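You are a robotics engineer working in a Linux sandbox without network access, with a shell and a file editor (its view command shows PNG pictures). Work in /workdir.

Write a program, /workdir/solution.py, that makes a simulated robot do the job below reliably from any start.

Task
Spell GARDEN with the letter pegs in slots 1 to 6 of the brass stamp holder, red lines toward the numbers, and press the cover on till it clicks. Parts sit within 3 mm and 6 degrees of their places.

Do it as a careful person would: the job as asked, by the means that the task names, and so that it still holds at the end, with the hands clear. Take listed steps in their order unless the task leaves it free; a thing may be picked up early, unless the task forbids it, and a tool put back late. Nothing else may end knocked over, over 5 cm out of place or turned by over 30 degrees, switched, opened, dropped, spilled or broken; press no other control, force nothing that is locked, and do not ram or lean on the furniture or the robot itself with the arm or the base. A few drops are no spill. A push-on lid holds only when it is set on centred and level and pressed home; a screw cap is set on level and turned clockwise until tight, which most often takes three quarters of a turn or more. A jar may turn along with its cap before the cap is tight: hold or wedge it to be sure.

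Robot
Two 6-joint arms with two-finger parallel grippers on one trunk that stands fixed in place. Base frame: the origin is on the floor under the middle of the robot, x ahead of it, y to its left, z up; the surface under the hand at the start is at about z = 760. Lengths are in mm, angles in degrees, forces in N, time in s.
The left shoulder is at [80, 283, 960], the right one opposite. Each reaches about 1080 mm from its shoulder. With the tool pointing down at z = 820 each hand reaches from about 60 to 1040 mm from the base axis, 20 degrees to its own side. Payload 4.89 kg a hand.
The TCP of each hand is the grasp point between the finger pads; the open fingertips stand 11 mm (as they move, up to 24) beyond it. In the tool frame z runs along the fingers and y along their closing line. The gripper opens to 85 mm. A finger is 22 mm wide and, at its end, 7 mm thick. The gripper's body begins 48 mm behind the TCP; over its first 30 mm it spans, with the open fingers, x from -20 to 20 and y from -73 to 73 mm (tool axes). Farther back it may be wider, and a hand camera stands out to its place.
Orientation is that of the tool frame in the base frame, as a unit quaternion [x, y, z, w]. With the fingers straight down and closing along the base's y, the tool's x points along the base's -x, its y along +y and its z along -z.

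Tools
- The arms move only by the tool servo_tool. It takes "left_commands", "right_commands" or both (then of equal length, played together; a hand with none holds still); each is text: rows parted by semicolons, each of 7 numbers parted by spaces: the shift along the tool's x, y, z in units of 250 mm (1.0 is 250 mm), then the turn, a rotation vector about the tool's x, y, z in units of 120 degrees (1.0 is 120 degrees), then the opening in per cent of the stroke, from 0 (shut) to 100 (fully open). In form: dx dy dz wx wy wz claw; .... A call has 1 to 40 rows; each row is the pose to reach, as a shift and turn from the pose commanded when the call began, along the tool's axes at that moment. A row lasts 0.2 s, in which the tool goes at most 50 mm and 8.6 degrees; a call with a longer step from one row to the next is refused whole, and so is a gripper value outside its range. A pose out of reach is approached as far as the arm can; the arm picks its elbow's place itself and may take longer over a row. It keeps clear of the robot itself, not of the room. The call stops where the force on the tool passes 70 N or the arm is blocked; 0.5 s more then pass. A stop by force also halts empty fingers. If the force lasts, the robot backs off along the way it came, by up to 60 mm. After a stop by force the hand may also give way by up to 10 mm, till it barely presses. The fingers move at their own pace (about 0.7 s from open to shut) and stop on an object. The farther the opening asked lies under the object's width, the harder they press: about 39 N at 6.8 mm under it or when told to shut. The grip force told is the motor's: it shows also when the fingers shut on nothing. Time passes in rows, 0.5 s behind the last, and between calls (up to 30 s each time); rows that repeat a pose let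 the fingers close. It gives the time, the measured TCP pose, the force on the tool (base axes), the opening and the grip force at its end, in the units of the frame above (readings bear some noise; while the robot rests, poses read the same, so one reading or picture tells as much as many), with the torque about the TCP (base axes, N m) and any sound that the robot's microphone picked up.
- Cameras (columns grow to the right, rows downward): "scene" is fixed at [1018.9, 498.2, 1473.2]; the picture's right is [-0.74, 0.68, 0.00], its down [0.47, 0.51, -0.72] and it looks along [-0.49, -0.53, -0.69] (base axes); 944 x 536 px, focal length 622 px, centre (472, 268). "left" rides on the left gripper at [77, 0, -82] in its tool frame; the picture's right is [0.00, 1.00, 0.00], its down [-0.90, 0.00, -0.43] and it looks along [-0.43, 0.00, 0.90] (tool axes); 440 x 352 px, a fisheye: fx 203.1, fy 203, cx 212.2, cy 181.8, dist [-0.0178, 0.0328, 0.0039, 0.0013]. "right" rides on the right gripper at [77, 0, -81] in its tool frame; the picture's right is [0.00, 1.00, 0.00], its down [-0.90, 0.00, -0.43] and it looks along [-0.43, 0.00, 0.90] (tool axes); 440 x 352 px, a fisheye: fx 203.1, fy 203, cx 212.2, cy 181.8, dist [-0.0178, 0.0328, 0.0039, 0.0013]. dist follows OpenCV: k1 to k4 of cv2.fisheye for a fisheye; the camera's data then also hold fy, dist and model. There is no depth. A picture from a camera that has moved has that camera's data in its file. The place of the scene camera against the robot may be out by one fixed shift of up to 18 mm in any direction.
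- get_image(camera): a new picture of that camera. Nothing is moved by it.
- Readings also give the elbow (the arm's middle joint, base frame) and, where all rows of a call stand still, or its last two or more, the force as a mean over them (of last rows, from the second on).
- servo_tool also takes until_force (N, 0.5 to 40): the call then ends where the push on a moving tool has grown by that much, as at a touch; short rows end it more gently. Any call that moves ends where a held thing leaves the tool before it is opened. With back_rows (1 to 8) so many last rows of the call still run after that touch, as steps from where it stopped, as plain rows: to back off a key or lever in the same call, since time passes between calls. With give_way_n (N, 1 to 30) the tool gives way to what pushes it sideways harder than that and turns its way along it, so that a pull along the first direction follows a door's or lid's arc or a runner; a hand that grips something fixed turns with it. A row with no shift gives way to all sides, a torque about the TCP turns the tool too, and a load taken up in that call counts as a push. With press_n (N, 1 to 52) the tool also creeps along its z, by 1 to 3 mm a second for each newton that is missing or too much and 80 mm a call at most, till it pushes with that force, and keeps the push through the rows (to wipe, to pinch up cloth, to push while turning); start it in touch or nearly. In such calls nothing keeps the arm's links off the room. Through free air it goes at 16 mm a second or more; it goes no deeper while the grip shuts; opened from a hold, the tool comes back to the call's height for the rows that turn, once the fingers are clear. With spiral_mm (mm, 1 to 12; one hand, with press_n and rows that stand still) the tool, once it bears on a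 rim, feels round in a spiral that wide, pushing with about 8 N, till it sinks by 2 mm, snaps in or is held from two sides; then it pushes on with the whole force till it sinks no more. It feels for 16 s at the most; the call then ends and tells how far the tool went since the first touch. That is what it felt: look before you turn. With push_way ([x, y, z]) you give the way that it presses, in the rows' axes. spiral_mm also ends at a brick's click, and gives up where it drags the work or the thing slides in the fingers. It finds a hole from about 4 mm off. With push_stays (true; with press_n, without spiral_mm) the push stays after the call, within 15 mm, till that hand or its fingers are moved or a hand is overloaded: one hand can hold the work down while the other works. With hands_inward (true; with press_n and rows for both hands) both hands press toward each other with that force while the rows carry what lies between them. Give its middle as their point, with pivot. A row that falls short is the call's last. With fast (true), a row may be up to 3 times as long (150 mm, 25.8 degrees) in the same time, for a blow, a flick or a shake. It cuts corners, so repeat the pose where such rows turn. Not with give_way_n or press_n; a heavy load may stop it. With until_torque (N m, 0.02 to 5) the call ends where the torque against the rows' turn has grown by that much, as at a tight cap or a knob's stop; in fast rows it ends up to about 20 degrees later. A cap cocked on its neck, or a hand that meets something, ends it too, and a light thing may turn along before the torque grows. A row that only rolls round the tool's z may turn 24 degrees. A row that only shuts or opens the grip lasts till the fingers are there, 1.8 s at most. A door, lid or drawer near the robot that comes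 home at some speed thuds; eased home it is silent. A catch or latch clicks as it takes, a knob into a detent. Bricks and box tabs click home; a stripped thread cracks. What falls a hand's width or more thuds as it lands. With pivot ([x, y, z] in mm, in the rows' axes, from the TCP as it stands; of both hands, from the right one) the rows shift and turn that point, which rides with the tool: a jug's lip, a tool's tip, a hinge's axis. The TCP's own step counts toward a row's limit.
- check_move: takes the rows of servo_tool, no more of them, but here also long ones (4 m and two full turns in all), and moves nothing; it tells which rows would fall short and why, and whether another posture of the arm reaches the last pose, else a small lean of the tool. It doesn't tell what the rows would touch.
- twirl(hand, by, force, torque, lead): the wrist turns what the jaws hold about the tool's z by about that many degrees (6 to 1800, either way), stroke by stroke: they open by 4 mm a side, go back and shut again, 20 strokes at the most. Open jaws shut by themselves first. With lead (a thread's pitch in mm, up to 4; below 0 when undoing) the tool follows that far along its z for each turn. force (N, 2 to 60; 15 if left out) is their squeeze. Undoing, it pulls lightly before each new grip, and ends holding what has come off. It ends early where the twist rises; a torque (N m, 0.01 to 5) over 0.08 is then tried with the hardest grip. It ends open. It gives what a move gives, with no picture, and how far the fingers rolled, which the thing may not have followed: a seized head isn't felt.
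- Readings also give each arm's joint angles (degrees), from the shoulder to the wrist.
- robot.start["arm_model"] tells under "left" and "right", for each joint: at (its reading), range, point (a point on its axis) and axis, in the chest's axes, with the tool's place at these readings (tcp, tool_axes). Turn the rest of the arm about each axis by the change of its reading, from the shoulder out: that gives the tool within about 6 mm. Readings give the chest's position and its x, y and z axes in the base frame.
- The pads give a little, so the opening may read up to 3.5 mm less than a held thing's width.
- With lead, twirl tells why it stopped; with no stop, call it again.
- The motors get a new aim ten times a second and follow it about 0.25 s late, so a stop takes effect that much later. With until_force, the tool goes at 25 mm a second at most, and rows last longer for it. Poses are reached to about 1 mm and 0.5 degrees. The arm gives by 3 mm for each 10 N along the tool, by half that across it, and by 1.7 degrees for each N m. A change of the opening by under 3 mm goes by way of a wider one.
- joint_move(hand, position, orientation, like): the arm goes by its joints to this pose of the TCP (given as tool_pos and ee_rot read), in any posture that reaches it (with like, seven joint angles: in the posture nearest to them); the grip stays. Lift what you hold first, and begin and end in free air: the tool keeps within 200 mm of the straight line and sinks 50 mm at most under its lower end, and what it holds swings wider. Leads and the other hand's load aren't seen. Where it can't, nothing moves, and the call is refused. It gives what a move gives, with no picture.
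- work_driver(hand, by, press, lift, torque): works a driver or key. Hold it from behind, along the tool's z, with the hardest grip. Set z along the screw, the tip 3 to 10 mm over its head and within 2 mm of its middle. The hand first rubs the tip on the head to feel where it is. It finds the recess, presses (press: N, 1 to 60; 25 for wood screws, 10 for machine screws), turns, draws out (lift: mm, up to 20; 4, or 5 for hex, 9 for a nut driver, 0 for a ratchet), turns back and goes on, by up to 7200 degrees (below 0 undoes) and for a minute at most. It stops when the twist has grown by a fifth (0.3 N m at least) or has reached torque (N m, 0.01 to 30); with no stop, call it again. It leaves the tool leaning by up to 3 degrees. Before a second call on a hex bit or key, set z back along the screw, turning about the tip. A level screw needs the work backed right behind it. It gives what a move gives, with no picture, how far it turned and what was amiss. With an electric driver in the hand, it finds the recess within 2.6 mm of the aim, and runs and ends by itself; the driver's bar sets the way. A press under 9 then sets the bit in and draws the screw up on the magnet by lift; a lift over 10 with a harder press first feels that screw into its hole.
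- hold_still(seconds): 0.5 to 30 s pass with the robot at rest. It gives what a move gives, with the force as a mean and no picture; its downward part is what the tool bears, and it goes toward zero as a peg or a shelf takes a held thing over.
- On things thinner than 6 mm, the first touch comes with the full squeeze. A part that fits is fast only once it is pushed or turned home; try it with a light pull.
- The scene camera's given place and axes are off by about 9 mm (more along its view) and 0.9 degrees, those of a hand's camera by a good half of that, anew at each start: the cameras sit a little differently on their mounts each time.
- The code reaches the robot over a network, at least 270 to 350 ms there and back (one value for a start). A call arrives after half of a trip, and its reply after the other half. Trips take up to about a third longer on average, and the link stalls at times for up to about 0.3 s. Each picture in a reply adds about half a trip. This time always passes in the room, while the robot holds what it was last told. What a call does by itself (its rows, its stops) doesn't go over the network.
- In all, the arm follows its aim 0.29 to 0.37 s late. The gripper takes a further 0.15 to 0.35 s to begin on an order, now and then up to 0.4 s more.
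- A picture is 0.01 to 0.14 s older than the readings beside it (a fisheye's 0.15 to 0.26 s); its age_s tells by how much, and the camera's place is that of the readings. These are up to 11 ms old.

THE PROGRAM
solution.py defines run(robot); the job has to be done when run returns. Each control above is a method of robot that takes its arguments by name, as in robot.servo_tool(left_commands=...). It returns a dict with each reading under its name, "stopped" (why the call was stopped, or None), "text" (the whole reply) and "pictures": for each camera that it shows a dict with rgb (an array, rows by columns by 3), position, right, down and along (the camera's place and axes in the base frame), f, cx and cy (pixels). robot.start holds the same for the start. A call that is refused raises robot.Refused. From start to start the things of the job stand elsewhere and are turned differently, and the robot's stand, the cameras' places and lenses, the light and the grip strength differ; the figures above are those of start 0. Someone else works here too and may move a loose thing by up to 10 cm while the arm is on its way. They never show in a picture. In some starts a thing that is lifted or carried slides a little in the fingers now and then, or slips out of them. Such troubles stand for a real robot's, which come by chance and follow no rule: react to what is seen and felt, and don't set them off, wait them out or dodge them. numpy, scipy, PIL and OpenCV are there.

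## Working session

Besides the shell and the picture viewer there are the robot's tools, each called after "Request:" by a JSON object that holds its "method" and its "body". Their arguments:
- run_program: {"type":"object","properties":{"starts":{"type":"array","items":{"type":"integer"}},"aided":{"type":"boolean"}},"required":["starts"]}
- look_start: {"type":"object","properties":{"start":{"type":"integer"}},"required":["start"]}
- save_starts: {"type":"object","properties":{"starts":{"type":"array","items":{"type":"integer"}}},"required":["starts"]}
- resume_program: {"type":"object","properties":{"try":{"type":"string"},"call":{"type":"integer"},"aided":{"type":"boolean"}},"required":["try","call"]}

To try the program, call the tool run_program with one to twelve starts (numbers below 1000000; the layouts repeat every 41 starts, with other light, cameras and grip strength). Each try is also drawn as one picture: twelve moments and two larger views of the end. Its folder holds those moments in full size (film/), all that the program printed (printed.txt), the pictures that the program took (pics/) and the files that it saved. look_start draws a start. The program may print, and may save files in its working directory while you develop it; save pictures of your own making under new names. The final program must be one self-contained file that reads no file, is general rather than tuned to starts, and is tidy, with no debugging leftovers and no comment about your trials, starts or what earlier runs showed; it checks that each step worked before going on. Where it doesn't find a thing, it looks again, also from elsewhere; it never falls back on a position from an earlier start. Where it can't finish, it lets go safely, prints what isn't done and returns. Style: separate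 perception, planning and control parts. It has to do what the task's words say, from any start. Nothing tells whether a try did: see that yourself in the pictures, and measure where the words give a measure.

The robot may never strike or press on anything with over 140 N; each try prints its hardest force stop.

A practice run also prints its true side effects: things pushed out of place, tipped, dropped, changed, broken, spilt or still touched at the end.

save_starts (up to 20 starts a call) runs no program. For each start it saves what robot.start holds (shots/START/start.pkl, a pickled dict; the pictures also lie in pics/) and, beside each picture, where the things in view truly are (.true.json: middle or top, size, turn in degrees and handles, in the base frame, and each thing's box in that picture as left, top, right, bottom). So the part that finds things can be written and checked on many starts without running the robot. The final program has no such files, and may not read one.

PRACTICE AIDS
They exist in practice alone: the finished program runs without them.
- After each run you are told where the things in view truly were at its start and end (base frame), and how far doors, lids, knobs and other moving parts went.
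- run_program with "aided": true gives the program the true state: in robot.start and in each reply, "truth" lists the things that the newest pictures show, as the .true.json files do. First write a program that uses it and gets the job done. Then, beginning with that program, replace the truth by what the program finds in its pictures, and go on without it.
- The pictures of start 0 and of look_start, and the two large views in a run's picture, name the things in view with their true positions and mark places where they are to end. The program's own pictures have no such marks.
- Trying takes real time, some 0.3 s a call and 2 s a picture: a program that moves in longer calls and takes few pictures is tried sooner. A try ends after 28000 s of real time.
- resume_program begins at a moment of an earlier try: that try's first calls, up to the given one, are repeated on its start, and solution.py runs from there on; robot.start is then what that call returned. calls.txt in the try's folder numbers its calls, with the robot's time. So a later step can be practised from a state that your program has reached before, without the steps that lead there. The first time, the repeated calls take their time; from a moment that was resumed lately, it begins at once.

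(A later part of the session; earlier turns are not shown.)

```bash
cd /workdir; cat parts/a_geometry.py parts/b_shapes.py parts/c_views.py
```

```text
"""Spell GARDEN with letter pegs in the brass stamp holder and press the cover on.

Lengths are in mm, angles in degrees, forces in N. The parts of this file: geometry, shapes
of the things, perception, planning, control, and the job that ties them together.
"""
import itertools
from dataclasses import dataclass
from functools import cached_property, lru_cache

import cv2
import numpy as np
from scipy.spatial.transform import Rotation

WORD = "GARDEN"


# ======================================================================================
# Geometry
# ======================================================================================

UP = np.array([0.0, 0.0, 1.0])
DOWN = np.diag([-1.0, 1.0, -1.0])


def rot(vector):
    """The rotation matrix of a rotation vector."""
    return cv2.Rodrigues(np.radians(np.asarray(vector, float)))[0]


def rot_z(angle):
    return rot([0, 0, angle])


def turn_of(R):
    """The rotation vector of a rotation matrix."""
    return Rotation.from_matrix(R).as_rotvec(degrees=True)


def norm(v):
    return np.linalg.norm(v, axis=-1)


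def unit(v):
    return v / (norm(v)[..., None] + 1e-9)


def wrap(angle):
    return (angle + 180.0) % 360.0 - 180.0


def heading(v):
    return np.degrees(np.arctan2(v[1], v[0]))


def grid(*axes):
    """All combinations of the given coordinates, one point a row."""
    return np.stack(np.meshgrid(*axes, indexing="ij"), -1).reshape(-1, len(axes)).astype(float)


class Pose:
    """A rigid placement; calling it maps points from its own frame to the outer one."""

    def __init__(self, p=(0, 0, 0), R=None):
        self.p = np.array(p, float)
        self.R = np.eye(3) if R is None else np.array(R, float)

    def __matmul__(self, other):
        return Pose(self(other.p), self.R @ other.R)

    def __call__(self, points):
        return np.asarray(points, float) @ self.R.T + self.p

    def inv(self):
        return Pose(-self.p @ self.R, self.R.T)

    def shifted(self, shift):
        return Pose(self.p + shift, self.R)

    def at_height(self, z):
        return Pose([self.p[0], self.p[1], z], self.R)

    def nudged(self, step):
        """Shifted by step[:3] and turned about its own origin by step[3:], in outer axes."""
        return Pose(self.p + step[:3], rot(step[3:]) @ self.R)

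    def apart(self, other):
        """Distance and angle to another pose."""
        return norm(self.p - other.p), norm(turn_of(self.R @ other.R.T))

    @property
    def yaw(self):
        return heading(self.R[:, 0])


def is_at(pose, goal, distance=2.5, angle=5.0):
    return bool(np.all(np.array(pose.apart(goal)) <= [distance, angle]))


class Boxes:
    """A solid made of oriented boxes."""

    def __init__(self, centres, axes, halves):
        self.centres, self.axes, self.halves = centres, axes, halves

    @staticmethod
    def spanning(*spans):
        """Boxes along the axes, each given as (x0, x1, y0, y1, z0, z1)."""
        spans = np.array(spans, float).reshape(-1, 3, 2)
        return Boxes(spans.mean(2), np.tile(np.eye(3), (len(spans), 1, 1)), np.ptp(spans, axis=2) / 2)

    def __add__(self, other):
        return Boxes(np.r_[self.centres, other.centres], np.r_[self.axes, other.axes],
                     np.r_[self.halves, other.halves])

    def __getitem__(self, which):
        return Boxes(self.centres[which], self.axes[which], self.halves[which])

    def at(self, pose):
        return Boxes(pose(self.centres), self.axes @ pose.R.T, self.halves)

    def grown(self, margin):
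        return Boxes(self.centres, self.axes, self.halves + margin)

    @property
    def corners(self):
        return self.centres[:, None] + (grid(*[(-1, 1)] * 3) * self.halves[:, None]) @ self.axes

    def gap(self, other, enough=30.0):
        """The least separation from another solid, capped; below zero where they overlap."""
        offsets = other.centres - self.centres[:, None]
        i, j = np.nonzero(norm(offsets) < norm(self.halves)[:, None] + norm(other.halves) + enough)
        a, b = self.axes[i], other.axes[j]
        ways = np.concatenate([a, b, unit(np.cross(a[:, :, None], b[:, None]).reshape(-1, 9, 3))], 1)
        extents = np.concatenate([a * self.halves[i, :, None], b * other.halves[j, :, None]], 1)
        gaps = np.abs(ways @ offsets[i, j, :, None])[..., 0] - np.abs(ways @ extents.transpose(0, 2, 1)).sum(2)
        return np.where(norm(ways) > 0.9, gaps, -np.inf).max(1).min(initial=enough)

    def hold(self, point):
        return (np.abs(self.axes @ (point - self.centres)[..., None])[..., 0] < self.halves).all(1).any()

    def hide(self, eye, points):
        """For each point: does the solid lie between it and the eye?"""
        ways = points - eye
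        hidden = np.zeros(ways.shape[:-1], bool)
        for centre, axes, half in zip(self.centres, self.axes, self.halves):
            enter, leave = 0.0, 1.0
            for axis, extent in zip(axes, half):
                speed = 1 / (ways @ axis + 1e-9)
                middle, span = (centre - eye) @ axis * speed, extent * np.abs(speed)
                enter, leave = np.maximum(enter, middle - span), np.minimum(leave, middle + span)
            hidden |= enter < leave
        return hidden


NOTHING = Boxes.spanning()


# ======================================================================================
# Shapes of the things and of the hand
# ======================================================================================

NOMINAL_TABLE = 760.0
BOARD_HEIGHT = 8.0

# Peg: origin in the middle of the letter face, x the way of reading, z out of the face.
PEG_LENGTH, HEAD_LENGTH = 37.0, 18.0
HEAD_SIZE = (21.0, 26.0)
PEG = Boxes.spanning((-10.5, 10.5, -13, 13, -HEAD_LENGTH, 0), (-9, 9, -11, 11, -PEG_LENGTH, -HEAD_LENGTH))
PEG_MIDDLE = np.array([0.0, 0.0, -PEG_LENGTH / 2])
RED_LINE = np.array([0.0, -9.5, 0.0])
RED_STRIPE = Boxes.spanning((-7, 7, -10.5, -8.5, -1, 0))
RED_FOOT = np.array([0.0, 0.0, -PEG_LENGTH])
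GLYPH_MIDDLE, GLYPH_HEIGHT, GLYPH_STROKE = 1.95, 15.9, 2.6
GLYPHS = {
    "G": [[(2.4, 3.9), (2.2, 5.6), (1.2, 6.7), (-1.3, 6.7), (-2.4, 5.2), (-2.4, -5.2), (-1.5, -6.8), (1.2, -6.8),
           (2.3, -5.3)], [(2.3, -8), (2.3, -0.2), (1.4, -0.2)]],
    "A": [[(-2.8, -8), (-1.1, 8)], [(2.8, -8), (1.1, 8)], [(-2, -4.2), (2, -4.2)]],
    "R": [[(-2.4, -8), (-2.4, 8)], [(-2.4, 6.8), (1.4, 6.8), (2.3, 5.7), (2.3, 2.5), (1.1, 0.8), (-2.4, 0.8)],
          [(1.1, 0.8), (2.2, -1.4), (2.3, -8)]],
    "D": [[(-2.4, -8), (-2.4, 8)], [(-2.4, 6.9), (0.8, 6.9), (2.4, 5.2), (2.4, -5), (0.8, -6.9), (-2.4, -6.9)]],
    "E": [[(-1.8, -8), (-1.8, 8)], [(-1.8, 6.8), (1.8, 6.8)], [(-1.8, 0.3), (1.3, 0.3)], [(-1.8, -6.8), (1.8, -6.8)]],
    "N": [[(-2.6, -8), (-2.6, 8)], [(-2.3, 8), (2.3, -8)], [(2.6, -8), (2.6, 8)]],
    "S": [[(2.3, 4.6), (2, 5.9), (0.8, 6.8), (-0.9, 6.8), (-2.1, 5.6), (-2.2, 3), (2.2, -2), (2.3, -5.3), (1.2, -6.8),
           (-1, -6.8), (-2.3, -5.5), (-2.3, -3.4)]],
    "T": [[(-2.3, 6.7), (2.3, 6.7)], [(0, 6.7), (0, -8)]],
    "B": [[(-2.5, -8), (-2.5, 8)], [(-2.5, 6.9), (1, 6.9), (2.2, 5.8), (2.1, 2.7), (1.1, 0.9), (-2.5, 0.9)],
          [(1.1, 0.9), (2.5, -1.5), (2.5, -5.3), (0.9, -6.9), (-2.5, -6.9)]],
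}

# Holder: origin on the top face in the middle of the slots, x from slot 1 to 6, numbers at -y.
HOLDER_HEIGHT, SLOT_PITCH, SEATED_HEIGHT = 20.0, 22.0, 18.0
HOLDER = Boxes.spanning((-88, 88, -28, 22, -HOLDER_HEIGHT, 0), (-81, -74, -3.5, 3.5, 0, 15), (74, 81, -3.5, 3.5, 0, 15))

# Cover: origin on the top of the plate under the knob, x along the plate.
PLATE_HEIGHT, KNOB_RADIUS, FOOT_RADIUS = 24.0, 12.0, 6.5
KNOB_RINGS = [(11.8, 12.5), (11.8, 22.0), (9.0, 24.8), (0.0, 26.0)]  # radius and height
KNOB, FEET = np.array([0.0, 0.0, 16.5]), grid((-77.5, 77.5), [0], [-19])
COVER = Boxes.spanning((-87, 87, -17, 17, -4, 0), (-12, 12, -12, 12, 0, 26),
                       (-84, -71, -6.5, 6.5, -PLATE_HEIGHT, -4), (71, 84, -6.5, 6.5, -PLATE_HEIGHT, -4))


def seat(slot):
    """The pose of a seated peg in the holder's frame; slots count from 0."""
    return Pose([(slot - 2.5) * SLOT_PITCH, 0, SEATED_HEIGHT])


def fingertip(opening):
    """How far the fingertips stand beyond the TCP: the fingers swing on links."""
    return np.sqrt(57.5 ** 2 - (opening / 2 - 5.5) ** 2) - 33.0


@lru_cache(maxsize=None)
def hand(opening):
    """The gripper with its camera in the tool frame; the first four boxes are the fingers."""
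    tip, pad = fingertip(opening), opening / 2
    fingers = [(-11, 11, pad, pad + 7.5, tip - 40, tip), (-8, 8, pad + 7, pad + 14, tip - 40, tip - 6)]
    links = [(-20, 20, pad, pad + 33, tip - 62, tip - 38)]
    mirrored = [(x0, x1, s * y0, s * y1, z0, z1) for x0, x1, y0, y1, z0, z1 in fingers + links for s in (-1, 1)]
    return Boxes.spanning(*mirrored, (-20, 20, -73, 73, -90, -48), (-38, 38, -45, 45, -230, -78),
                          (-56, -28, -20, 20, -112, -72), (30, 95, -16, 16, -112, -66))


# ======================================================================================
# Perception: pictures and the fitting of shapes to them
# ======================================================================================

class Camera:
    """A hand's fisheye camera; mount is its pose in the tool frame."""

    FIELD = 60.0

    def __init__(self, picture, tool):
        axes = np.array([picture["right"], picture["down"], picture["along"]]).T
        self.given_mount = tool.inv() @ Pose(picture["position"], Rotation.from_matrix(axes).as_matrix())
        self.mount = self.given_mount
        self.focal = np.array([picture["f"], picture["fy"]], np.float32)
        self.centre = np.array([picture["cx"], picture["cy"]], np.float32)
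        self.dist = np.array(picture["dist"], np.float32)
        rows, columns = picture["rgb"].shape[:2]
        self.rays = self.directions(grid(range(rows), range(columns))[:, ::-1]).reshape(rows, columns, 3)
        self.field = np.pad(np.float32(self.rays[3:-3, 3:-3, 2] > np.cos(np.radians(self.FIELD))), 3)

    def spread(self, angle):
        k, square = self.dist, angle * angle
        return angle * (1 + square * (k[0] + square * (k[1] + square * (k[2] + square * k[3]))))

    def pixels(self, points):
        radius = np.sqrt(points[..., 0] ** 2 + points[..., 1] ** 2) + 1e-6
        scale = self.spread(np.arctan2(radius, points[..., 2])) / radius
        return points[..., :2] * scale[..., None] * self.focal + self.centre

    def directions(self, pixels):
        flat = (pixels - self.centre) / self.focal
        angles = np.linspace(0, np.pi / 2, 400)
        angle = np.interp(norm(flat), self.spread(angles), angles)[..., None]
        return np.concatenate([unit(flat) * np.sin(angle), np.cos(angle)], -1)


def sample(image, pixels):
    """The image's values at these (column, row) places; zero outside it."""
    places = pixels.reshape(-1, 2).astype(np.float32)
    padded = np.resize(places, (len(places) // 512 + 1, 512, 2))
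    values = cv2.remap(image, padded, None, cv2.INTER_LINEAR).reshape((-1,) + image.shape[2:])
    return values[:len(places)].reshape(pixels.shape[:-1] + image.shape[2:])


def blurred(image, sigma):
    return cv2.GaussianBlur(image, (0, 0), sigma)


def ramp(value, low, high):
    """0 at low, 1 at high, level beyond them."""
    return np.clip((value - low) / (high - low), 0, 1)


def tint(rgb, weights):
    """A mix of the colour channels, as a share of the brightness."""
    return rgb @ np.float32(weights) / (rgb.max(-1) + 30)


REDNESS, WARMTH, YELLOWNESS, BLUENESS = (1, -2, 1), (1, 0, -1), (0, 1, -1), (-1, 0.6, 0.4)


class View:
    """A picture from a hand, with the tool's pose and opening at that time."""

    def __init__(self, rgb, camera, tool, opening):
        self.camera, self.tool, self.gripper = camera, tool, hand(round(opening))[:7].grown(0.5)
        self.rgb = self.balanced(rgb.astype(np.float32))

    @staticmethod
    def balanced(rgb):
        """Take out the colour cast: the table and the gripper are grey."""
        greyish = (np.ptp(rgb, axis=2) < 0.25 * rgb.max(2)) & (rgb.max(2) > 30) & (rgb.max(2) < 170)
        if greyish.sum() < 500:
            return rgb
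        cast = np.median(rgb[greyish] / rgb[greyish].mean(1, keepdims=True), axis=0)
        return np.minimum(rgb * (cast.max() / cast), 255)

    @property
    def eye(self):
        return self.tool @ self.camera.mount

    def project(self, points, mount=None):
        eye = self.eye if mount is None else self.tool @ mount
        return self.camera.pixels((points - eye.p.astype(points.dtype)) @ eye.R.astype(points.dtype))

    def ray(self, pixel):
        return self.eye.R @ self.camera.directions(np.asarray(pixel, float))

    def meet(self, pixel, z):
        """Where the pixel's ray comes to this height."""
        ray = self.ray(pixel)
        return self.eye.p + ray * (z - self.eye.p[2]) / min(ray[2], -0.05)

    @cached_property
    def open_field(self):
        """1 where the picture shows the room, 0 where it shows the hand or the lens's rim."""
        mount, rays = self.camera.mount, self.camera.rays[::2, ::2]
        hidden = self.gripper.hide(mount.p, mount(300 * rays.reshape(-1, 3))).reshape(rays.shape[:2])
        return cv2.resize(np.float32(~hidden), self.rgb.shape[1::-1]) * self.camera.field

    @cached_property
    def cues(self):
        """Per pixel: how wooden, how red, how green-bright, and whether the room shows."""
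        redness = tint(blurred(self.rgb, 0.7), REDNESS)
        around = (cv2.medianBlur(np.uint8(np.clip(128 + 250 * redness, 0, 255)), 15) - np.float32(128)) / 250
        red = ramp(redness - np.clip(around, -0.15, 0.1), 0.02, 0.25)
        wooden = ramp(tint(self.rgb, WARMTH), 0.04, 0.14) * ramp(redness, 0.3, 0.15)
        wooden = np.maximum(wooden, 0.7 * ramp(self.rgb[..., 0], 240, 252))
        return np.dstack([wooden, red, blurred(self.rgb[..., 1], 0.8), self.open_field])

    @cached_property
    def slopes(self):
        """Per pixel: the gradients of brightness and of warmth, along columns and rows."""
        rgb = blurred(self.rgb, 1.0)
        layers = [np.log(rgb[..., 1] + 25), 2 * tint(rgb, WARMTH)]
        return np.dstack([slope for layer in layers for slope in np.gradient(layer)[::-1]])

    def grain(self, point):
        """The size of a pixel at this point."""
        return norm(point - self.eye.p) / self.camera.focal[0]

    def shows(self, points, screens=NOTHING):
        hidden = (self.gripper.at(self.tool) + screens).hide(self.eye.p, points)
        return (sample(self.camera.field, self.project(points)) > 0.9) & ~hidden

    def level_patch(self, z):
        """A square of points at this height over which the view looks; rows run along x."""
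        ticks = np.arange(-240, 240, 2.5)
        return grid(ticks, ticks, [0]).reshape(len(ticks), -1, 3) + self.meet((self.camera.centre[0], 130), z)

    def colours_at(self, points):
        pixels = self.project(points)
        return sample(blurred(self.rgb, 0.8), pixels), sample(self.open_field, pixels) > 0.9


def best_views(views, point, count):
    """The views that show a point closest."""
    near = point + grid((-12, 12), (-12, 12), [0])
    return sorted((view for view in views if view.shows(near).all()), key=lambda view: view.grain(point))[:count]


class Outline:
    """Points on a thing's edges, and the rule by which an edge shows in a picture.

    Each point has a tangent and the normals of the two faces that meet there. contrast
    rates the step between the colours just inside and just outside the edge.
    """

    def __init__(self, edges, spacing, contrast, rim_only=False, solid=NOTHING):
        rows = []
        for a, b, one, two in np.array(edges, float):
            count = max(1, round(norm(b - a) / spacing))
            rows += [(a + (b - a) * (i + 1) / (count + 1), unit(b - a), one, two) for i in range(count)]
        self.points, self.tangents, self.one, self.two = np.array(rows).transpose(1, 0, 2)
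        self.contrast, self.rim_only, self.solid = contrast, rim_only, solid.grown(-0.3)

    def marks(self, view, pose, reach, screens=NOTHING):
        """Look across each visible edge point for the edge, up to reach pixels away."""
        eye = pose.inv()(view.eye.p)
        one, two = (np.sum((eye - self.points) * normal, 1) > 0 for normal in (self.one, self.two))
        seen = (one ^ two if self.rim_only else one | two) & ~self.solid.hide(eye, self.points)
        seen &= view.shows(pose(self.points), screens + view.gripper.grown(2.0).at(view.tool))
        points, tangents = self.points[seen], self.tangents[seen]
        outward = np.where(one[:, None], self.two, self.one)[seen]
        pixels = view.project(pose(points))
        along = view.project(pose(points + tangents)) - pixels
        across = unit(along[:, ::-1] * [1, -1])
        across *= np.sign(np.sum(across * (view.project(pose(points + outward)) - pixels), 1))[:, None]
        steps = np.arange(-reach - 1.75, reach + 1.76, 0.25)
        places = pixels[:, None] + steps[:, None] * across[:, None]
        colours = np.mean([sample(view.rgb, places + k * along[:, None]) for k in (-1.5, 0, 1.5)], 0)
        rating, steps = self.contrast(colours[:, :-6], colours[:, 6:]), steps[3:-3]
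        best = (rating * (1 - 0.5 * (steps / (reach + 1)) ** 2)).argmax(1)
        peak = rating[np.arange(len(best)), best]
        weight = np.clip(rating - 0.7 * peak[:, None], 0, None) * (np.abs(steps - steps[best, None]) < 1.3)
        offset = weight @ steps / (weight.sum(1) + 1e-6)
        found = (peak > 4) & (np.abs(steps[best]) <= reach)
        return Marks(view, points, pixels + offset[:, None] * across, across, found * ramp(peak, 0, 20))


@dataclass
class Marks:
    """Edge points of a shape and the pixels at which a view shows them."""
    view: View
    points: np.ndarray
    pixels: np.ndarray
    across: np.ndarray
    weight: np.ndarray

    def misses(self, pose, mount=None):
        return np.sum((self.view.project(pose(self.points), mount) - self.pixels) * self.across, 1)

    def __call__(self, pose, mount=None):
        return self.misses(pose, mount) * self.weight / 0.5

    def hits(self, pose):
        return (self.weight > 0) & (np.abs(self.misses(pose)) < 1.0)


def box_edges(solid):
    """The edges of upright boxes, each as (start, end, normal, normal)."""
    edges = []
    for centre, half in zip(solid.centres, solid.halves):
        for k, (s, t) in itertools.product(range(3), grid((-1, 1), (-1, 1))):
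            along, one, two = np.roll(np.eye(3), k, 0) * [[1], [s], [t]]
            middle = centre + (one + two) * half
            edges.append((middle - along * half, middle + along * half, one, two))
    return edges


def settle(residuals, spread, step):
    """Improve a step so that it zeroes the residuals, outliers aside; spread is its likely size."""
    free = np.diag(spread)[np.flatnonzero(spread)]
    x, here = np.linalg.lstsq(free.T, step, rcond=None)[0], residuals(step)
    if not here.any():
        return step
    J = np.transpose([(residuals(step + 0.02 * way) - here) / 0.02 for way in free])
    change = np.zeros(len(free))
    for _ in range(12):
        left = here + J @ change
        weight = 1 / (1 + (left / max(1.0, 2 * np.median(np.abs(left[here != 0])))) ** 2)
        change = -np.linalg.solve(J.T * weight @ J + np.eye(len(free)), J.T * weight @ here + x)
    return step + change @ free


def fit(pose, spread, reaches, measure):
    """Move a pose to agree with the terms that measure(pose, reach) gives, in ever narrower bands.

    spread is the likely error of the pose: three shifts and three turns, in its own axes.
    """
    def moved(step):
        return pose @ Pose().nudged(step)

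    step = np.zeros(6)
    for reach in reaches:
        terms = measure(moved(step), reach)
        step = settle(lambda s: np.concatenate([term(moved(s)) for term in terms]), spread, step)
    return moved(step)


def agreement(outline, views, pose, screens=NOTHING):
    """The share of the visible edge points that lie on edges in the pictures."""
    hits = np.concatenate([outline.marks(view, pose, 2.0, screens).hits(pose) for view in views])
    return hits.sum() / max(len(hits), 20)


def best_match(points, *cues):
    """The level pose that suits all cues best, up to a half turn, and how well.

    A cue is a layer over the points and a pattern, a function of the thing's own x and y.
    """
    ticks = np.arange(-100, 100.1, points[1, 0, 0] - points[0, 0, 0])
    x, y = np.meshgrid(ticks, ticks, indexing="ij")
    scores = []
    for yaw in np.radians(np.arange(0, 180, 3)):
        u, v = x * np.cos(yaw) + y * np.sin(yaw), y * np.cos(yaw) - x * np.sin(yaw)
        scores.append(np.prod([cv2.filter2D(np.float32(layer), -1, np.float32(pattern(u, v))).clip(0)
                               for layer, pattern in cues], 0))
    turn, row, column = np.unravel_index(np.argmax(scores), np.shape(scores))
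    return Pose(points[row, column], rot_z(3 * turn)), scores[turn][row, column] ** (1 / len(cues))


def patch(inside, outside):
    """A pattern that averages over one region and takes off the average over another."""
    return inside / inside.sum() - outside / outside.sum()


def within(u, v, half_u, half_v):
    return (np.abs(u) < half_u) & (np.abs(v) < half_v)
```

```bash
cd /workdir; cat parts/d_holder.py
```

```text
# ======================================================================================
# Perception: the holder, the cameras' mounts, the cover, the bare table
# ======================================================================================

def top_face_edges(x0, x1, y0, y1, z, hole=False):
    """The four sides of a level rectangle, facing out of a face or into a hole."""
    corners = np.array([(x0, y0, z), (x1, y0, z), (x1, y1, z), (x0, y1, z)], float)
    outward = np.array([(0, -1, 0), (1, 0, 0), (0, 1, 0), (-1, 0, 0)]) * (-1 if hole else 1)
    return [(corners[i], corners[(i + 1) % 4], UP, outward[i]) for i in range(4)]


def brighter_inside(inner, outer):
    return (inner - outer) @ np.float32([0.5, 0.5, 0])


SLOT_HALF, SLOT_LIP = (9.5, 11.4), -1.0
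SLOT_PLACES = [seat(slot).p[0] for slot in range(len(WORD))]
HOLDER_BODY = Outline(top_face_edges(-88, 88, -25, 25, 0), 4.0, brighter_inside)


@lru_cache(maxsize=None)
def holder_outline(filled):
    edges = top_face_edges(-88, 88, -28, 22, 0)
    for slot, x in enumerate(SLOT_PLACES):
        if slot not in filled:
            edges += top_face_edges(x - SLOT_HALF[0], x + SLOT_HALF[0], -SLOT_HALF[1], SLOT_HALF[1], SLOT_LIP, True)
    heads = sum((PEG.at(seat(slot))[:1] for slot in filled), NOTHING)
    return Outline(edges, 5.0, brighter_inside, solid=heads.grown(np.array([0, 6, 0])))


def spot_holder(view, table, filled=()):
    """A rough pose of the holder's body in one view, up to a half turn, and how well it suits."""
    points = view.level_patch(table + HOLDER_HEIGHT)
    rgb, seen = view.colours_at(points)
    brass = ramp(tint(rgb, YELLOWNESS), 0.1, 0.5) * seen
    light = (ramp(rgb[..., 0] / (blurred(rgb[..., 0], 8) + 10), 0.4, 1.2) - 0.75) * seen

    def body(u, v):
        return patch(within(u, v, 88, 25), within(u, v, 98, 35) & ~within(u, v, 90, 27))

    def slots(u, v):
        return patch(within(u, v, 88, 25) & ~within(u, v, 67, 16), within(u, v, 65, 9))

    return best_match(points, (brass, body)) if filled else best_match(points, (brass, body), (light, slots))


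def both_ways(body):
    """The two poses of the holder that have this body."""
    return [body @ Pose(R=rot_z(turn)) @ Pose([0, 3, 0]) for turn in (0, 180)]


def fit_outline(outline, views, pose, spread, reaches, screens=NOTHING):
    return fit(pose, spread, reaches, lambda at, reach: [outline.marks(view, at, reach, screens) for view in views])


def calibrate(camera, views, bodies, table):
    """Set a camera's mount from its views of the empty holder and the rough body found in each.

    Gives the holder's pose and the least share of its edge points that agree in a view.
    """
    spread = np.array([5, 5, 6, 0.6, 0.6, 0.6, 20, 20, 1.5, 0, 0, 5])

    def adjust(outline, origin, starts, step):
        for reach in (3, 3, 2, 2):
            marks = [outline.marks(view, start, reach) for view, start in zip(views, starts)]
            step = settle(lambda s: np.concatenate([m(origin.nudged(s[6:]), camera.given_mount.nudged(s[:6]))
                                                    for m in marks]), spread, step)
            camera.mount, starts = camera.given_mount.nudged(step[:6]), [origin.nudged(step[6:])] * len(views)
        return min(agreement(outline, [view], starts[0]) for view in views), starts[0], step

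    level = bodies[0].at_height(table + HOLDER_HEIGHT)
    bodies = [body @ Pose(R=rot_z(180 * (abs(wrap(body.yaw - level.yaw)) > 90))) for body in bodies]
    bodies = [fit_outline(HOLDER_BODY, [view], body, [6, 6, 8, 0, 0, 3], (10, 6, 3, 2))
              for view, body in zip(views, bodies)]
    _, body, step = adjust(HOLDER_BODY, level, bodies, np.zeros(12))
    holder = max(both_ways(body), key=lambda pose: agreement(holder_outline(()), views, pose))
    step = np.r_[step[:6], 0, 0, step[8], 0, 0, 0]
    share, holder, _ = adjust(holder_outline(()), holder.at_height(level.p[2]), [holder] * len(views), step)
    return holder, share


def bluer_inside(inner, outer):
    """The clear plate lets a part of what lies behind it through and adds a pale blue of its own."""
    own = inner - 0.35 * outer
    veiled = ramp(tint(own, BLUENESS), -0.1, -0.02) * ramp(own[..., 1] / (inner[..., 1] + 10), 0.2, 0.4)
    return veiled * norm(inner - outer) * ramp(tint(inner, BLUENESS) - tint(outer, BLUENESS), -0.005, 0.03)


def browner_inside(inner, outer):
    return norm(inner - outer) * ramp(tint(inner, REDNESS) - tint(outer, REDNESS), -0.01, 0.02)


PLATE_OUTLINE = Outline(box_edges(COVER[:1]), 4.0, bluer_inside, rim_only=True, solid=COVER[1:2].grown(1.0))


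def knob_outline(view, cover):
    """The rim of the knob's head as the view sees it."""
    sight = unit(cover.inv()(view.eye.p) - KNOB)
    side, edges = unit(np.cross(sight, [1, 0.01, 0])), []
    for way in (rot(sight * angle) @ side for angle in range(0, 360, 15)):
        if way[2] > -0.6:
            point = max((np.r_[radius * unit(way[:2]), height] for radius, height in KNOB_RINGS), key=way.dot)
            edges.append((point - np.cross(sight, way), point + np.cross(sight, way), sight, way))
    return Outline(edges, 4.0, browner_inside, solid=COVER[:1])


def fit_cover(views, pose, spread, reaches=(6, 4, 2, 2)):
    """The cover's pose fitted to the views, and the share of the plate's edge points that agree."""
    def measure(at, reach):
        return [outline.marks(view, at, reach) for view in views for outline in (PLATE_OUTLINE, knob_outline(view, at))]
    pose = fit(pose, spread, reaches, measure)
    return pose, agreement(PLATE_OUTLINE, views, pose)


def refine_cover(views, pose):
    """Fit a cover that may lie rolled about its length, and rate it by plate and knob; on its feet it has no roll."""
    pose, share = fit_cover(views, pose, [4, 4, 4, 12, 3, 2], (6, 6, 4, 2, 2))
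    roll = heading(pose.R[2, [2, 1]])
    if abs(roll) < 9:
        pose, share = fit_cover(views, pose @ Pose(R=rot([-roll, 0, 0])), [3, 3, 3, 0, 3, 2])
    knob = np.concatenate([knob_outline(view, pose).marks(view, pose, 2.0).hits(pose) for view in views])
    return pose, np.sqrt(share * knob.sum() / max(len(knob), 12))


def find_held_cover(view, expected):
    """The pose of the held cover, which may have turned on its knob; None if the view doesn't show it."""
    starts = (expected @ Pose(R=rot_z(turn)) for turn in (0, -3, 3, -6, 6, -10, 10))
    pose, share = max((fit_cover([view], start, [1, 1.5, 1, 0, 1.5, 3], (3, 2, 2)) for start in starts),
                      key=lambda fitted: fitted[1])
    return pose if share > 0.45 else None


def spot_cover(view, table, roll):
    """A rough pose of the cover in one view, on its feet or rolled onto a side, and how well it suits."""
    attitude = Pose(R=rot([roll, 0, 0]))
    _, knob_aside, knob_above = attitude(KNOB)
    points = view.level_patch(table + BOARD_HEIGHT / 2 - COVER.at(attitude).corners[..., 2].min())
    rgb, seen = view.colours_at(points)
    blue = (ramp(tint(rgb, BLUENESS), 0.0, 0.1) + ramp(tint(rgb, BLUENESS), -0.15, 0.0) - 1) * seen
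    rgb, seen = view.colours_at(points + knob_above * UP)
    brown = ramp(tint(rgb, REDNESS), 0.01, 0.07) * ramp(tint(rgb, WARMTH), 0.08, 0.2) * seen

    def plate(u, v):
        inside = within(u, v, 85, 4 if roll else 15) & (np.abs(u) > 18)
        return patch(inside, within(u, v, 97, 27) & ~within(u, v, 90, 20))

    def knob(u, v):
        away = np.hypot(u, v - knob_aside)
        return patch(away < 11, np.abs(away - 21) < 4)

    pose, score = best_match(points, (blue, plate), (brown, knob))
    return pose @ attitude, score


def cover_guesses(views, table):
    """Rough poses of the cover, from the best matches in the single views."""
    spotted = [(*spot_cover(view, table, roll), view, roll) for view in views for roll in (0, 90, -90)]
    for pose, score, view, roll in sorted(spotted, key=lambda entry: -entry[1])[:9]:
        for more in (-28, 0, 28) if roll else (0,):
            if score > 0.15:
                yield fit_cover([view], pose @ Pose(R=rot([more, 0, 0])), [8, 8, 3, 0, 0, 3])[0]


def rated_covers(views, table, expected=None):
    starts = itertools.chain([expected] if expected else [], cover_guesses(views, table))
    fits = (refine_cover(best_views(views, start.p, 4) or views, start) for start in starts)
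    return [fitted for fitted in fits if -15 < COVER.at(fitted[0]).corners[..., 2].min() - table < 40]


def find_cover(views, table, expected=None):
    """The cover's pose, if the views show it."""
    pose, rating = max(rated_covers(views, table, expected), key=lambda fitted: fitted[1], default=(None, 0.0))
    return pose if rating > 0.55 else None


def even_spots(views, table):
    """Places where the table or a board is flat and plain for some way around."""
    disc = np.array([point for point in grid(*[range(-27, 28, 3)] * 2, [0]) if norm(point) < 28])
    spots = []
    for spot in grid(range(540, 741, 20), range(-540, 601, 20), [table]):
        steepness = [np.percentile(norm(sample(view.slopes, view.project(spot + disc))), 98)
                     for view in best_views(views, spot, 2) if view.shows(spot + disc).all()]
        if min(steepness, default=1.0) < 0.045:
            spots.append(spot)
    return spots
```

```bash
cd /workdir; cat parts/h_job.py
```

```text
class Arms:
    """Both arms. One works at a time, while the other waits at its own side."""

    def __init__(self, robot, scene):
        self.scene = scene
        self.by_side = {side: Arm(robot, side) for side in ("left", "right")}
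        self.parked = set()

    def __iter__(self):
        return iter(self.by_side.values())

    def __getitem__(self, side):
        return self.by_side[side]

    def nearest(self, point):
        """The arm that holds something, else the one nearer to the point."""
        return min(self, key=lambda arm: (not arm.grip, norm(point - arm.kinematics.base)))

    def park(self, arm):
        if arm not in self.parked:
            base = arm.kinematics.base
            place = [base[0] + 440, base[1] + 110 * np.sign(base[1]), self.scene.table + 220]
            arm.travel(Pose(place, DOWN), self.scene.table + TRAVEL_HEIGHT)
            self.parked.add(arm)

    def go(self, arm, goal, opening=FULL_OPENING):
        for other in self:
            if other is not arm:
                self.park(other)
        self.parked.discard(arm)
        if not arm.grip:
            arm.opening = opening
        arm.travel(goal, self.scene.table + TRAVEL_HEIGHT)


# ======================================================================================
# Looking about
# ======================================================================================

# A sight is the camera's distance from what it aims at, and the tool's yaw and tilt.
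OVERVIEW = (255, 0, 0)
SEARCH_SIGHTS = [OVERVIEW, (205, 0, 0), (220, 0, 20), (220, 0, -20)]
STATIONS = {"left": [(805, 60), (615, 60), (615, 250), (805, 250), (805, 440), (615, 440)],
            "right": [(805, -130), (615, -130), (615, -340), (805, -340)]}
OTHER_STATIONS = {"left": [(700, -20), (560, 150), (850, 150), (700, 350), (560, 540), (780, 560)],
                  "right": [(560, -40), (850, -40), (700, -240), (560, -460), (800, -460)]}
CALIBRATION_VIEWS = [((215, 0, 0), 0), ((215, 0, 0), 130), ((215, 0, 0), -130), ((160, 0, 25), 0), ((190, 0, -20), 0),
                     ((150, -80, 0), 0), ((150, 80, 0), 0)]  # a sight, and how far left of the holder it aims


def in_working_area(point):
    return 420 < point[0] < 930 and abs(point[1]) < 660


class Lookout:
    """Takes the hands' cameras about and keeps the scene up to date."""

    def __init__(self, arms, scene, planner):
        self.arms, self.scene, self.planner = arms, scene, planner
        self.search_sights = itertools.cycle(SEARCH_SIGHTS)

    def look(self, arm, target, sights):
        """Views of a point from those sights that the arm can take."""
        views = []
        for sight in sights:
            tool = self.planner.viewpoint(arm.side, arm.camera.mount, target, *sight)
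            if tool:
                tool = tool.at_height(max(tool.p[2], self.scene.table + TRAVEL_HEIGHT)) if arm.grip else tool
                self.arms.go(arm, tool)
                views.append(arm.photograph())
        return views

    def overviews(self, arm, places, sight=OVERVIEW):
        """Views from above of one place after the other, each taken when it is asked for."""
        for x, y in places:
            yield from self.look(arm, np.array([x, y, self.scene.table]), [sight])

    def find_holder(self, arm):
        scene = self.scene
        x, y = scene.holder.p[:2] if scene.holder else (670, 40)
        around = [(x, y), (x + 20, y + 110), (x + 20, y - 110), (x - 90, y), (x + 110, y)]
        for view in self.overviews(arm, around + STATIONS[arm.side] + OTHER_STATIONS[arm.side]):
            holder = find_holder(view, scene.table, scene.filled)
            if holder:
                scene.holder = holder
                return
        raise Trouble("the holder is not to be seen")

    def follow_holder(self, arm, view, screens=NOTHING):
        """Refit the holder to a view; if it has been moved, find it again and give False."""
        holder = track_holder(view, self.scene.holder, self.scene.filled, screens)
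        if holder:
            self.scene.holder = holder
        else:
            self.find_holder(arm)
        return holder is not None

    def calibrate(self, arm):
        """Measure how the camera sits on the hand, from views all round the empty holder."""
        scene = self.scene
        for attempt in range(4):
            if attempt or not scene.holder:
                self.find_holder(arm)
            views = []
            for (distance, yaw, tilt), aside in CALIBRATION_VIEWS:
                sight = distance + 10 * attempt, yaw + 12 * attempt, tilt
                views += self.look(arm, scene.holder.p + [0, aside, 0], [sight])
            bodies = [spot_holder(view, scene.table)[0] for view in views]
            middle = np.median([body.p for body in bodies], 0)
            pairs = [(view, body) for view, body in zip(views, bodies) if norm(body.p - middle) < 30]
            if len(pairs) >= 6 - attempt // 2:
                holder, share = calibrate(arm.camera, *zip(*pairs), scene.table)
                if share > 0.75 - 0.05 * attempt:
                    scene.holder, scene.table = holder, holder.p[2] - HOLDER_HEIGHT
                    return
                arm.camera.mount = arm.camera.given_mount
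        raise Trouble(f"the {arm.side} camera could not be calibrated")

    def first_survey(self):
        views = []
        for arm in self.arms:
            self.calibrate(arm)
            views += self.overviews(arm, STATIONS[arm.side])
        self.note_all(views)
        self.scene.spare_homes = {peg.letter: peg.pose for peg in self.scene.pegs
                                  if peg.letter and peg.letter not in WORD and peg.upright}

    def survey(self, stations):
        """Look over the whole working area again, each time from another sight."""
        sight = next(self.search_sights)
        self.note_all([view for arm in self.arms for view in self.overviews(arm, stations[arm.side], sight)])

    def note_all(self, views):
        self.scene.cover = find_cover(views, self.scene.table) or self.scene.cover
        self.scene.spots = even_spots(views, self.scene.table)
        self.note_pegs(views, in_working_area)

    def note_pegs(self, views, wanted):
        """Enter the pegs that the views show, and drop those that they speak against."""
        found = find_pegs(views, self.scene.table, wanted, self.scene.holder, self.scene.filled)
        letters, kept = {peg.letter for peg in found} - {None}, []
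        for old in self.scene.pegs:
            twin = next((peg for peg in found if norm(peg.middle - old.middle) < 18), None)
            seen = best_views(views, old.middle, 2)
            if twin:
                twin.letter = twin.letter or (None if old.letter in letters else old.letter)
            elif old.letter not in letters and not (wanted(old.middle) and seen and evidence_for(seen, old.pose) < 0.3):
                kept.append(old)
        self.scene.pegs = kept + found

    def search_around(self, point):
        """Look over the neighbourhood of a point afresh."""
        scene, (x, y) = self.scene, point[:2]
        views = list(self.overviews(self.arms.nearest(point), [(x - 10, y - 60), (x + 110, y), (x - 10, y + 60)]))
        closest_first = sorted(views, key=lambda view: view.grain(scene.holder.p))
        holder = next(filter(None, (find_holder(view, scene.table, scene.filled) for view in closest_first)), None)
        if holder and not is_at(holder, scene.holder, 5, 2):
            scene.holder = holder
        scene.cover = scene.cover or find_cover(views, scene.table)
        self.note_pegs(views, lambda place: in_working_area(place) and norm((place - point)[:2]) < 170)

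    def examine(self, peg):
        """Look at a peg closely, from the side of its letter if it lies."""
        face, middle = peg.pose.R[:, 2], peg.middle
        yaw = heading(-face) if abs(face[2]) < 0.9 else 0.0
        arm = self.arms.nearest(middle)
        views = self.look(arm, middle, [(165, yaw - 35, -15), (150, yaw, 25), (165, yaw + 35, -15)])
        if len(views) < 2:
            views += self.look(arm, middle, [(160, -60, 0), (160, 60, 0)])
        self.note_pegs(views, lambda place: norm((place - middle)[:2]) < 75)
        for other in self.scene.pegs:
            other.examined |= norm(other.middle - middle) < 25

    def candidate(self, letter):
        """The peg with this letter, else a fallen one whose letter is hidden; examined if it isn't upright."""
        scene = self.scene
        for stations in (None, OTHER_STATIONS, STATIONS):
            if stations:
                self.survey(stations)
            for _ in range(12):
                peg = scene.peg(letter)
                if peg and (peg.upright or peg.examined):
                    return peg
                doubtful = [other for other in scene.pegs if not other.examined and (stations or not other.letter)]
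                peg = peg or min(doubtful, key=lambda other: other.likeness, default=None)
                if not peg:
                    break
                self.examine(peg)
            hidden = [peg for peg in scene.pegs if not peg.letter and not peg.upright]
            if hidden:
                return max(hidden, key=lambda peg: peg.evidence)
        raise Trouble(f"the peg {letter} is not to be seen")

    def examine_cover(self):
        """Look at the cover closely from both sides, searching for it if it isn't where it was."""
        scene = self.scene
        for stations in (None, None, OTHER_STATIONS, STATIONS, None):
            if stations:
                self.survey(stations)
            if scene.cover:
                yaw = wrap(2 * scene.cover.yaw + 180) / 2
                sights = [(165, yaw - 50, 0), (185, yaw, -20), (165, yaw + 50, 0)]
                views = self.look(self.arms.nearest(scene.cover.p), scene.cover.p, sights)
                starts = filter(None, (scene.cover, find_cover(views, scene.table)))
                pose, share = max((refine_cover(views, start) for start in starts), key=lambda fitted: fitted[1])
                if share > 0.55:
                    scene.cover = pose
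                    return
                place, scene.cover = scene.cover.p, None
                self.search_around(place)
        raise Trouble("the cover is not to be seen")


# ======================================================================================
# The job
# ======================================================================================

SHANK_LENGTH = PEG_LENGTH - HEAD_LENGTH
PIN_HEIGHT = 15.0


class Job:
    """Sets the six pegs and then the cover, checking each step and taking it up again if it failed."""

    def __init__(self, robot):
        self.scene = Scene()
        self.arms = Arms(robot, self.scene)
        self.planner = Planner(self.scene, {arm.side: arm.kinematics for arm in self.arms})
        self.lookout = Lookout(self.arms, self.scene, self.planner)
        self.covered, self.letter_in_hand = False, None
        self.doubted, self.missed, self.patience = [], [], 20

    def do(self):
        if not self.persist(self.lookout.first_survey, tries=2):
            return
        for _ in range(3):
            for slot in range(len(WORD)):
                if slot not in self.scene.filled:
                    self.persist(self.set_letter, slot)
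            if self.persist(self.proofread) and len(self.scene.filled) == len(WORD):
                self.covered = self.persist(self.set_cover)
                break
        for letter in self.scene.spare_homes:
            self.persist(self.restore, letter)

    def persist(self, step, *arguments, tries=5):
        """Run a step until it works, tidying up after each failure; False if it never does."""
        for _ in range(min(tries, self.patience)):
            try:
                self.tidy_up()
                step(*arguments)
                return True
            except (Trouble, ValueError, IndexError) as trouble:
                print(f"{step.__name__}: {trouble}")
                self.patience -= 1
                if getattr(trouble, "place", None) is not None:
                    self.doubted.append(trouble.place)
        return False

    def tidy_up(self):
        """Put down whatever a hand still holds, and look where things may have changed."""
        for arm in self.arms:
            if arm.grip:
                self.put_down(arm, self.planner.refuges(arm.side, arm.grip, arm.pose))
        while self.doubted:
            self.lookout.search_around(self.doubted.pop())

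    def finish(self):
        self.doubted, self.patience = [], 4
        for arm in self.arms:
            self.persist(self.arms.park, arm, tries=2)
        undone = [f"{letter} is not in slot {slot + 1}" for slot, letter in enumerate(WORD) if slot not in self.scene.filled]
        undone += [] if self.covered else ["the cover is not on"]
        print("Not done: " + "; ".join(undone) if undone else f"{WORD} is set and the cover has clicked on.")

    # ---- Taking and putting down

    def take(self, arm, tool, grip):
        """Go in along the fingers to this pose and close on the thing there."""
        entry = arm.aim
        above = tool @ Pose([0, 0, (tool.inv() @ entry).p[2] + 4])
        arm.feel([(above, 4.0), (tool @ Pose([0, 0, -4]), 4.0), (tool, 2.0)], force=4)
        opening = arm.opening
        if norm(arm.pose.p - tool.p) > 5:
            problem = "a finger met something"
        elif not arm.close_on(grip, tool):
            problem = "the fingers closed on nothing"
        else:
            return
        self.planner.failed.append(tool)
        self.release(arm, opening)
        raise Trouble(problem, tool.p)

    def release(self, arm, opening):
        """Open the fingers and draw them back until they are clear."""
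        arm.open(opening)
        arm.play(line(arm.aim, self.planner.approach(arm.aim, opening), 10.0))

    def put_down(self, arm, places):
        """Lower what the hand holds onto the first of these places that is free; no place is tried twice."""
        grip = arm.grip
        for place in itertools.islice(places, 4):
            tool = place @ grip.tool
            self.arms.go(arm, tool.shifted(SAFE_HEIGHT * UP))
            landed = arm.feel([(tool.shifted((BOARD_HEIGHT + 3) * UP), 5.0), (tool.shifted(-8 * UP), 1.5)], force=3)
            self.scene.spots = [spot for spot in self.scene.spots if norm((spot - place.p)[:2]) > 35]
            if landed and arm.pose.p[2] < tool.p[2] + BOARD_HEIGHT + 6:
                rest = arm.pose @ grip.tool.inv()
                self.release(arm, grip.width + 10)
                if grip.solid is COVER:
                    self.scene.cover = rest
                else:
                    self.scene.pegs.append(Peg(rest, self.letter_in_hand))
                return
        raise Trouble("there is no free place to put something down")

    def above(self, arm, place, height):
        """The tool's pose that holds its load this high above a place in the holder's frame."""
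        return (self.scene.holder @ place).shifted(height * UP) @ arm.grip.tool

    def fit_in(self, arm, place, depth, sight):
        """Lower the arm's load to a place in the holder's frame; for the last depth, slot or pins guide it."""
        def way(*legs):
            return [(self.above(arm, place, height), step) for height, step in legs]

        def left_to_go():
            return arm.pose.p[2] - self.above(arm, place, 0).p[2]

        for _ in range(4):
            self.arms.go(arm, self.above(arm, place, SAFE_HEIGHT - HOLDER_HEIGHT + depth))
            if not sight(arm) or arm.feel(way((depth + 26, 4.0), (depth + 4, 4.0)), force=4) or not sight(arm):
                continue
            arm.feel(way((depth + 2, 1.5), (depth - 5, 1.5), (-4, 3.0)), force=8)
            if abs(left_to_go() - depth) < 6:
                arm.search(force=10, width=4)
            if left_to_go() < depth - 6:
                return
        raise Trouble("the way into the holder is not free", self.scene.holder.p)

    # ---- The pegs

    def fetch(self, letter, grips, goal):
        """Get a peg into a hand that can bring it to goal(), regripping as needed; None if it is there already."""
        for _ in range(10):
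            peg = self.lookout.candidate(letter)
            if peg.letter == letter and is_at(peg.pose, goal()):
                return None
            pickup = peg.upright and self.planner.delivery(peg.pose, grips, goal(), self.scene.solids(peg))
            if pickup:
                return self.pick_peg(peg, pickup)
            plan = self.planner.regrip(peg, grips, goal())
            if not plan:
                raise Trouble("a peg lies where no hand can take it", peg.middle)
            self.put_down(self.pick_peg(peg, plan[0]), plan[1])
        raise Trouble(f"the peg {letter} does not come to stand")

    def set_letter(self, slot):
        scene = self.scene
        arm = self.fetch(WORD[slot], setting_grips(slot, scene.filled), lambda: scene.seat(slot))
        if arm:
            self.insert(arm, slot)
        else:
            scene.pegs.remove(scene.peg(WORD[slot]))
        scene.filled = tuple(sorted(scene.filled + (slot,)))

    def restore(self, letter):
        """Stand a spare peg back in its place if something that fell has upset it."""
        home, peg = self.scene.spare_homes[letter], self.scene.peg(letter)
        upset = not peg or not is_at(peg.pose, home, 35, 20)
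        if upset and any(norm((place - home.p)[:2]) < 170 for arm in self.arms for place in arm.losses):
            arm = self.fetch(letter, PLAIN_GRIPS, lambda: home)
            if arm:
                self.put_down(arm, [home.at_height(self.scene.table + PEG_LENGTH)])

    def pick_peg(self, peg, pickup):
        """Take a last look at a peg and grip it; gives the arm that holds it.

        Where that look misses the peg but a search then finds it in the same place, the search is believed.
        """
        arm, scene = self.arms[pickup.side], self.scene
        self.arms.go(arm, self.planner.approach(peg.pose @ pickup.grip.tool, pickup.opening), pickup.opening)
        seen = confirm_peg(arm.photograph(), peg, scene.table, scene.solids(peg))
        if not seen and all(norm(peg.middle - place) > 5 for place in self.missed):
            self.missed.append(peg.middle)
            raise Trouble("the peg is not where it was", peg.middle)
        seen = seen or peg
        scene.pegs[scene.pegs.index(peg)] = seen
        if seen.letter != peg.letter or seen.pose.apart(peg.pose)[1] > 25:
            raise Trouble("the peg is not as it was read")
        self.take(arm, seen.pose @ pickup.grip.tool, pickup.grip)
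        scene.pegs.remove(seen)
        self.letter_in_hand = seen.letter
        return arm

    def sight_peg(self, arm):
        """Measure the held peg and the holder in one picture; False if the holder had been moved."""
        view = arm.photograph()
        pose = find_held_peg(view, arm.pose @ arm.grip.tool.inv(), self.letter_in_hand)
        if not pose:
            raise Trouble("the peg sits badly in the fingers")
        arm.grip.tool = pose.inv() @ arm.pose
        return self.lookout.follow_holder(arm, view, PEG.at(pose).grown(1.0))

    def insert(self, arm, slot):
        place = seat(slot).shifted([0.6 * free_side(slot, self.scene.filled), 0, 0])
        self.fit_in(arm, place, SHANK_LENGTH, self.sight_peg)
        self.release(arm, arm.grip.width + 8)
        self.check_seated(arm, slot)

    def check_seated(self, arm, slot):
        scene, view = self.scene, arm.photograph()
        scene.holder = track_holder(view, scene.holder, scene.filled + (slot,)) or scene.holder
        peg = refine_peg([view], scene.seat(slot))
        if peg.letter != WORD[slot] or not is_at(peg.pose, scene.seat(slot)):
            raise Trouble("the peg is not down in its slot", scene.holder.p)

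    def proofread(self):
        """Read the word in the holder; a slot that doesn't show its letter counts as empty again."""
        scene = self.scene
        arm = self.arms.nearest(scene.cover.p if scene.cover else scene.holder.p)
        yaw = wrap(2 * scene.holder.yaw + 180) / 2
        views = self.lookout.look(arm, scene.holder.p, [(160, yaw, 15)])
        if not views or not self.lookout.follow_holder(arm, views[0]):
            raise Trouble("the holder is not where it was")
        likeness = letters_seated(views, scene.holder, scene.filled)
        scene.filled = tuple(slot for slot in scene.filled if not 0 < likeness[slot] < 0.7)

    # ---- The cover

    def set_cover(self):
        for _ in range(5):
            self.lookout.examine_cover()
            plan = self.planner.cover_delivery(self.scene.cover)
            if plan:
                self.press_on(self.pick_cover(plan[0]), plan[1])
                return
            plan = self.planner.cover_relay()
            if not plan:
                raise Trouble("the cover lies where no hand can take it")
            self.put_down(self.pick_cover(plan[0]), plan[1])
        raise Trouble("the cover does not come to stand")

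    def pick_cover(self, pickup):
        arm, scene = self.arms[pickup.side], self.scene
        opening = pickup.opening + 4
        self.arms.go(arm, self.planner.approach(scene.cover @ pickup.grip.tool, opening), opening)
        cover, share = fit_cover([arm.photograph()], scene.cover, [1, 1, 0.5, 0, 0.5, 1], (3, 2, 2))
        if share < 0.4:
            raise Trouble("the cover is not as it was seen")
        self.take(arm, cover @ pickup.grip.tool, pickup.grip)
        scene.cover = None
        return arm

    def sight_cover(self, arm):
        """Measure the held cover and the holder in one picture; False if the holder had been moved."""
        view = arm.photograph()
        pose = find_held_cover(view, arm.pose @ arm.grip.tool.inv())
        if not pose:
            raise Trouble("the cover sits badly in the fingers")
        arm.grip.tool = pose.inv() @ arm.pose
        return self.lookout.follow_holder(arm, view, COVER.at(pose).grown(1.0))

    def press_on(self, arm, place):
        """Set the cover on its pins and press, harder each time, until it clicks."""
        arm.sounds.clear()
        self.fit_in(arm, place, PIN_HEIGHT, self.sight_cover)
        for force in (12, 25, 40):
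            arm.feel([(self.above(arm, place, -force / 3 - 5), 1.5)], force)
            if any("snap" in sound or "click" in sound for sound in arm.sounds):
                break
        else:
            if not arm.feel([(self.above(arm, place, PIN_HEIGHT + 4), 1.5)], force=5):
                raise Trouble("the cover does not click", self.scene.holder.p)
        self.release(arm, arm.grip.width + 16)


def run(robot):
    job = Job(robot)
    try:
        job.do()
    finally:
        job.finish()
```

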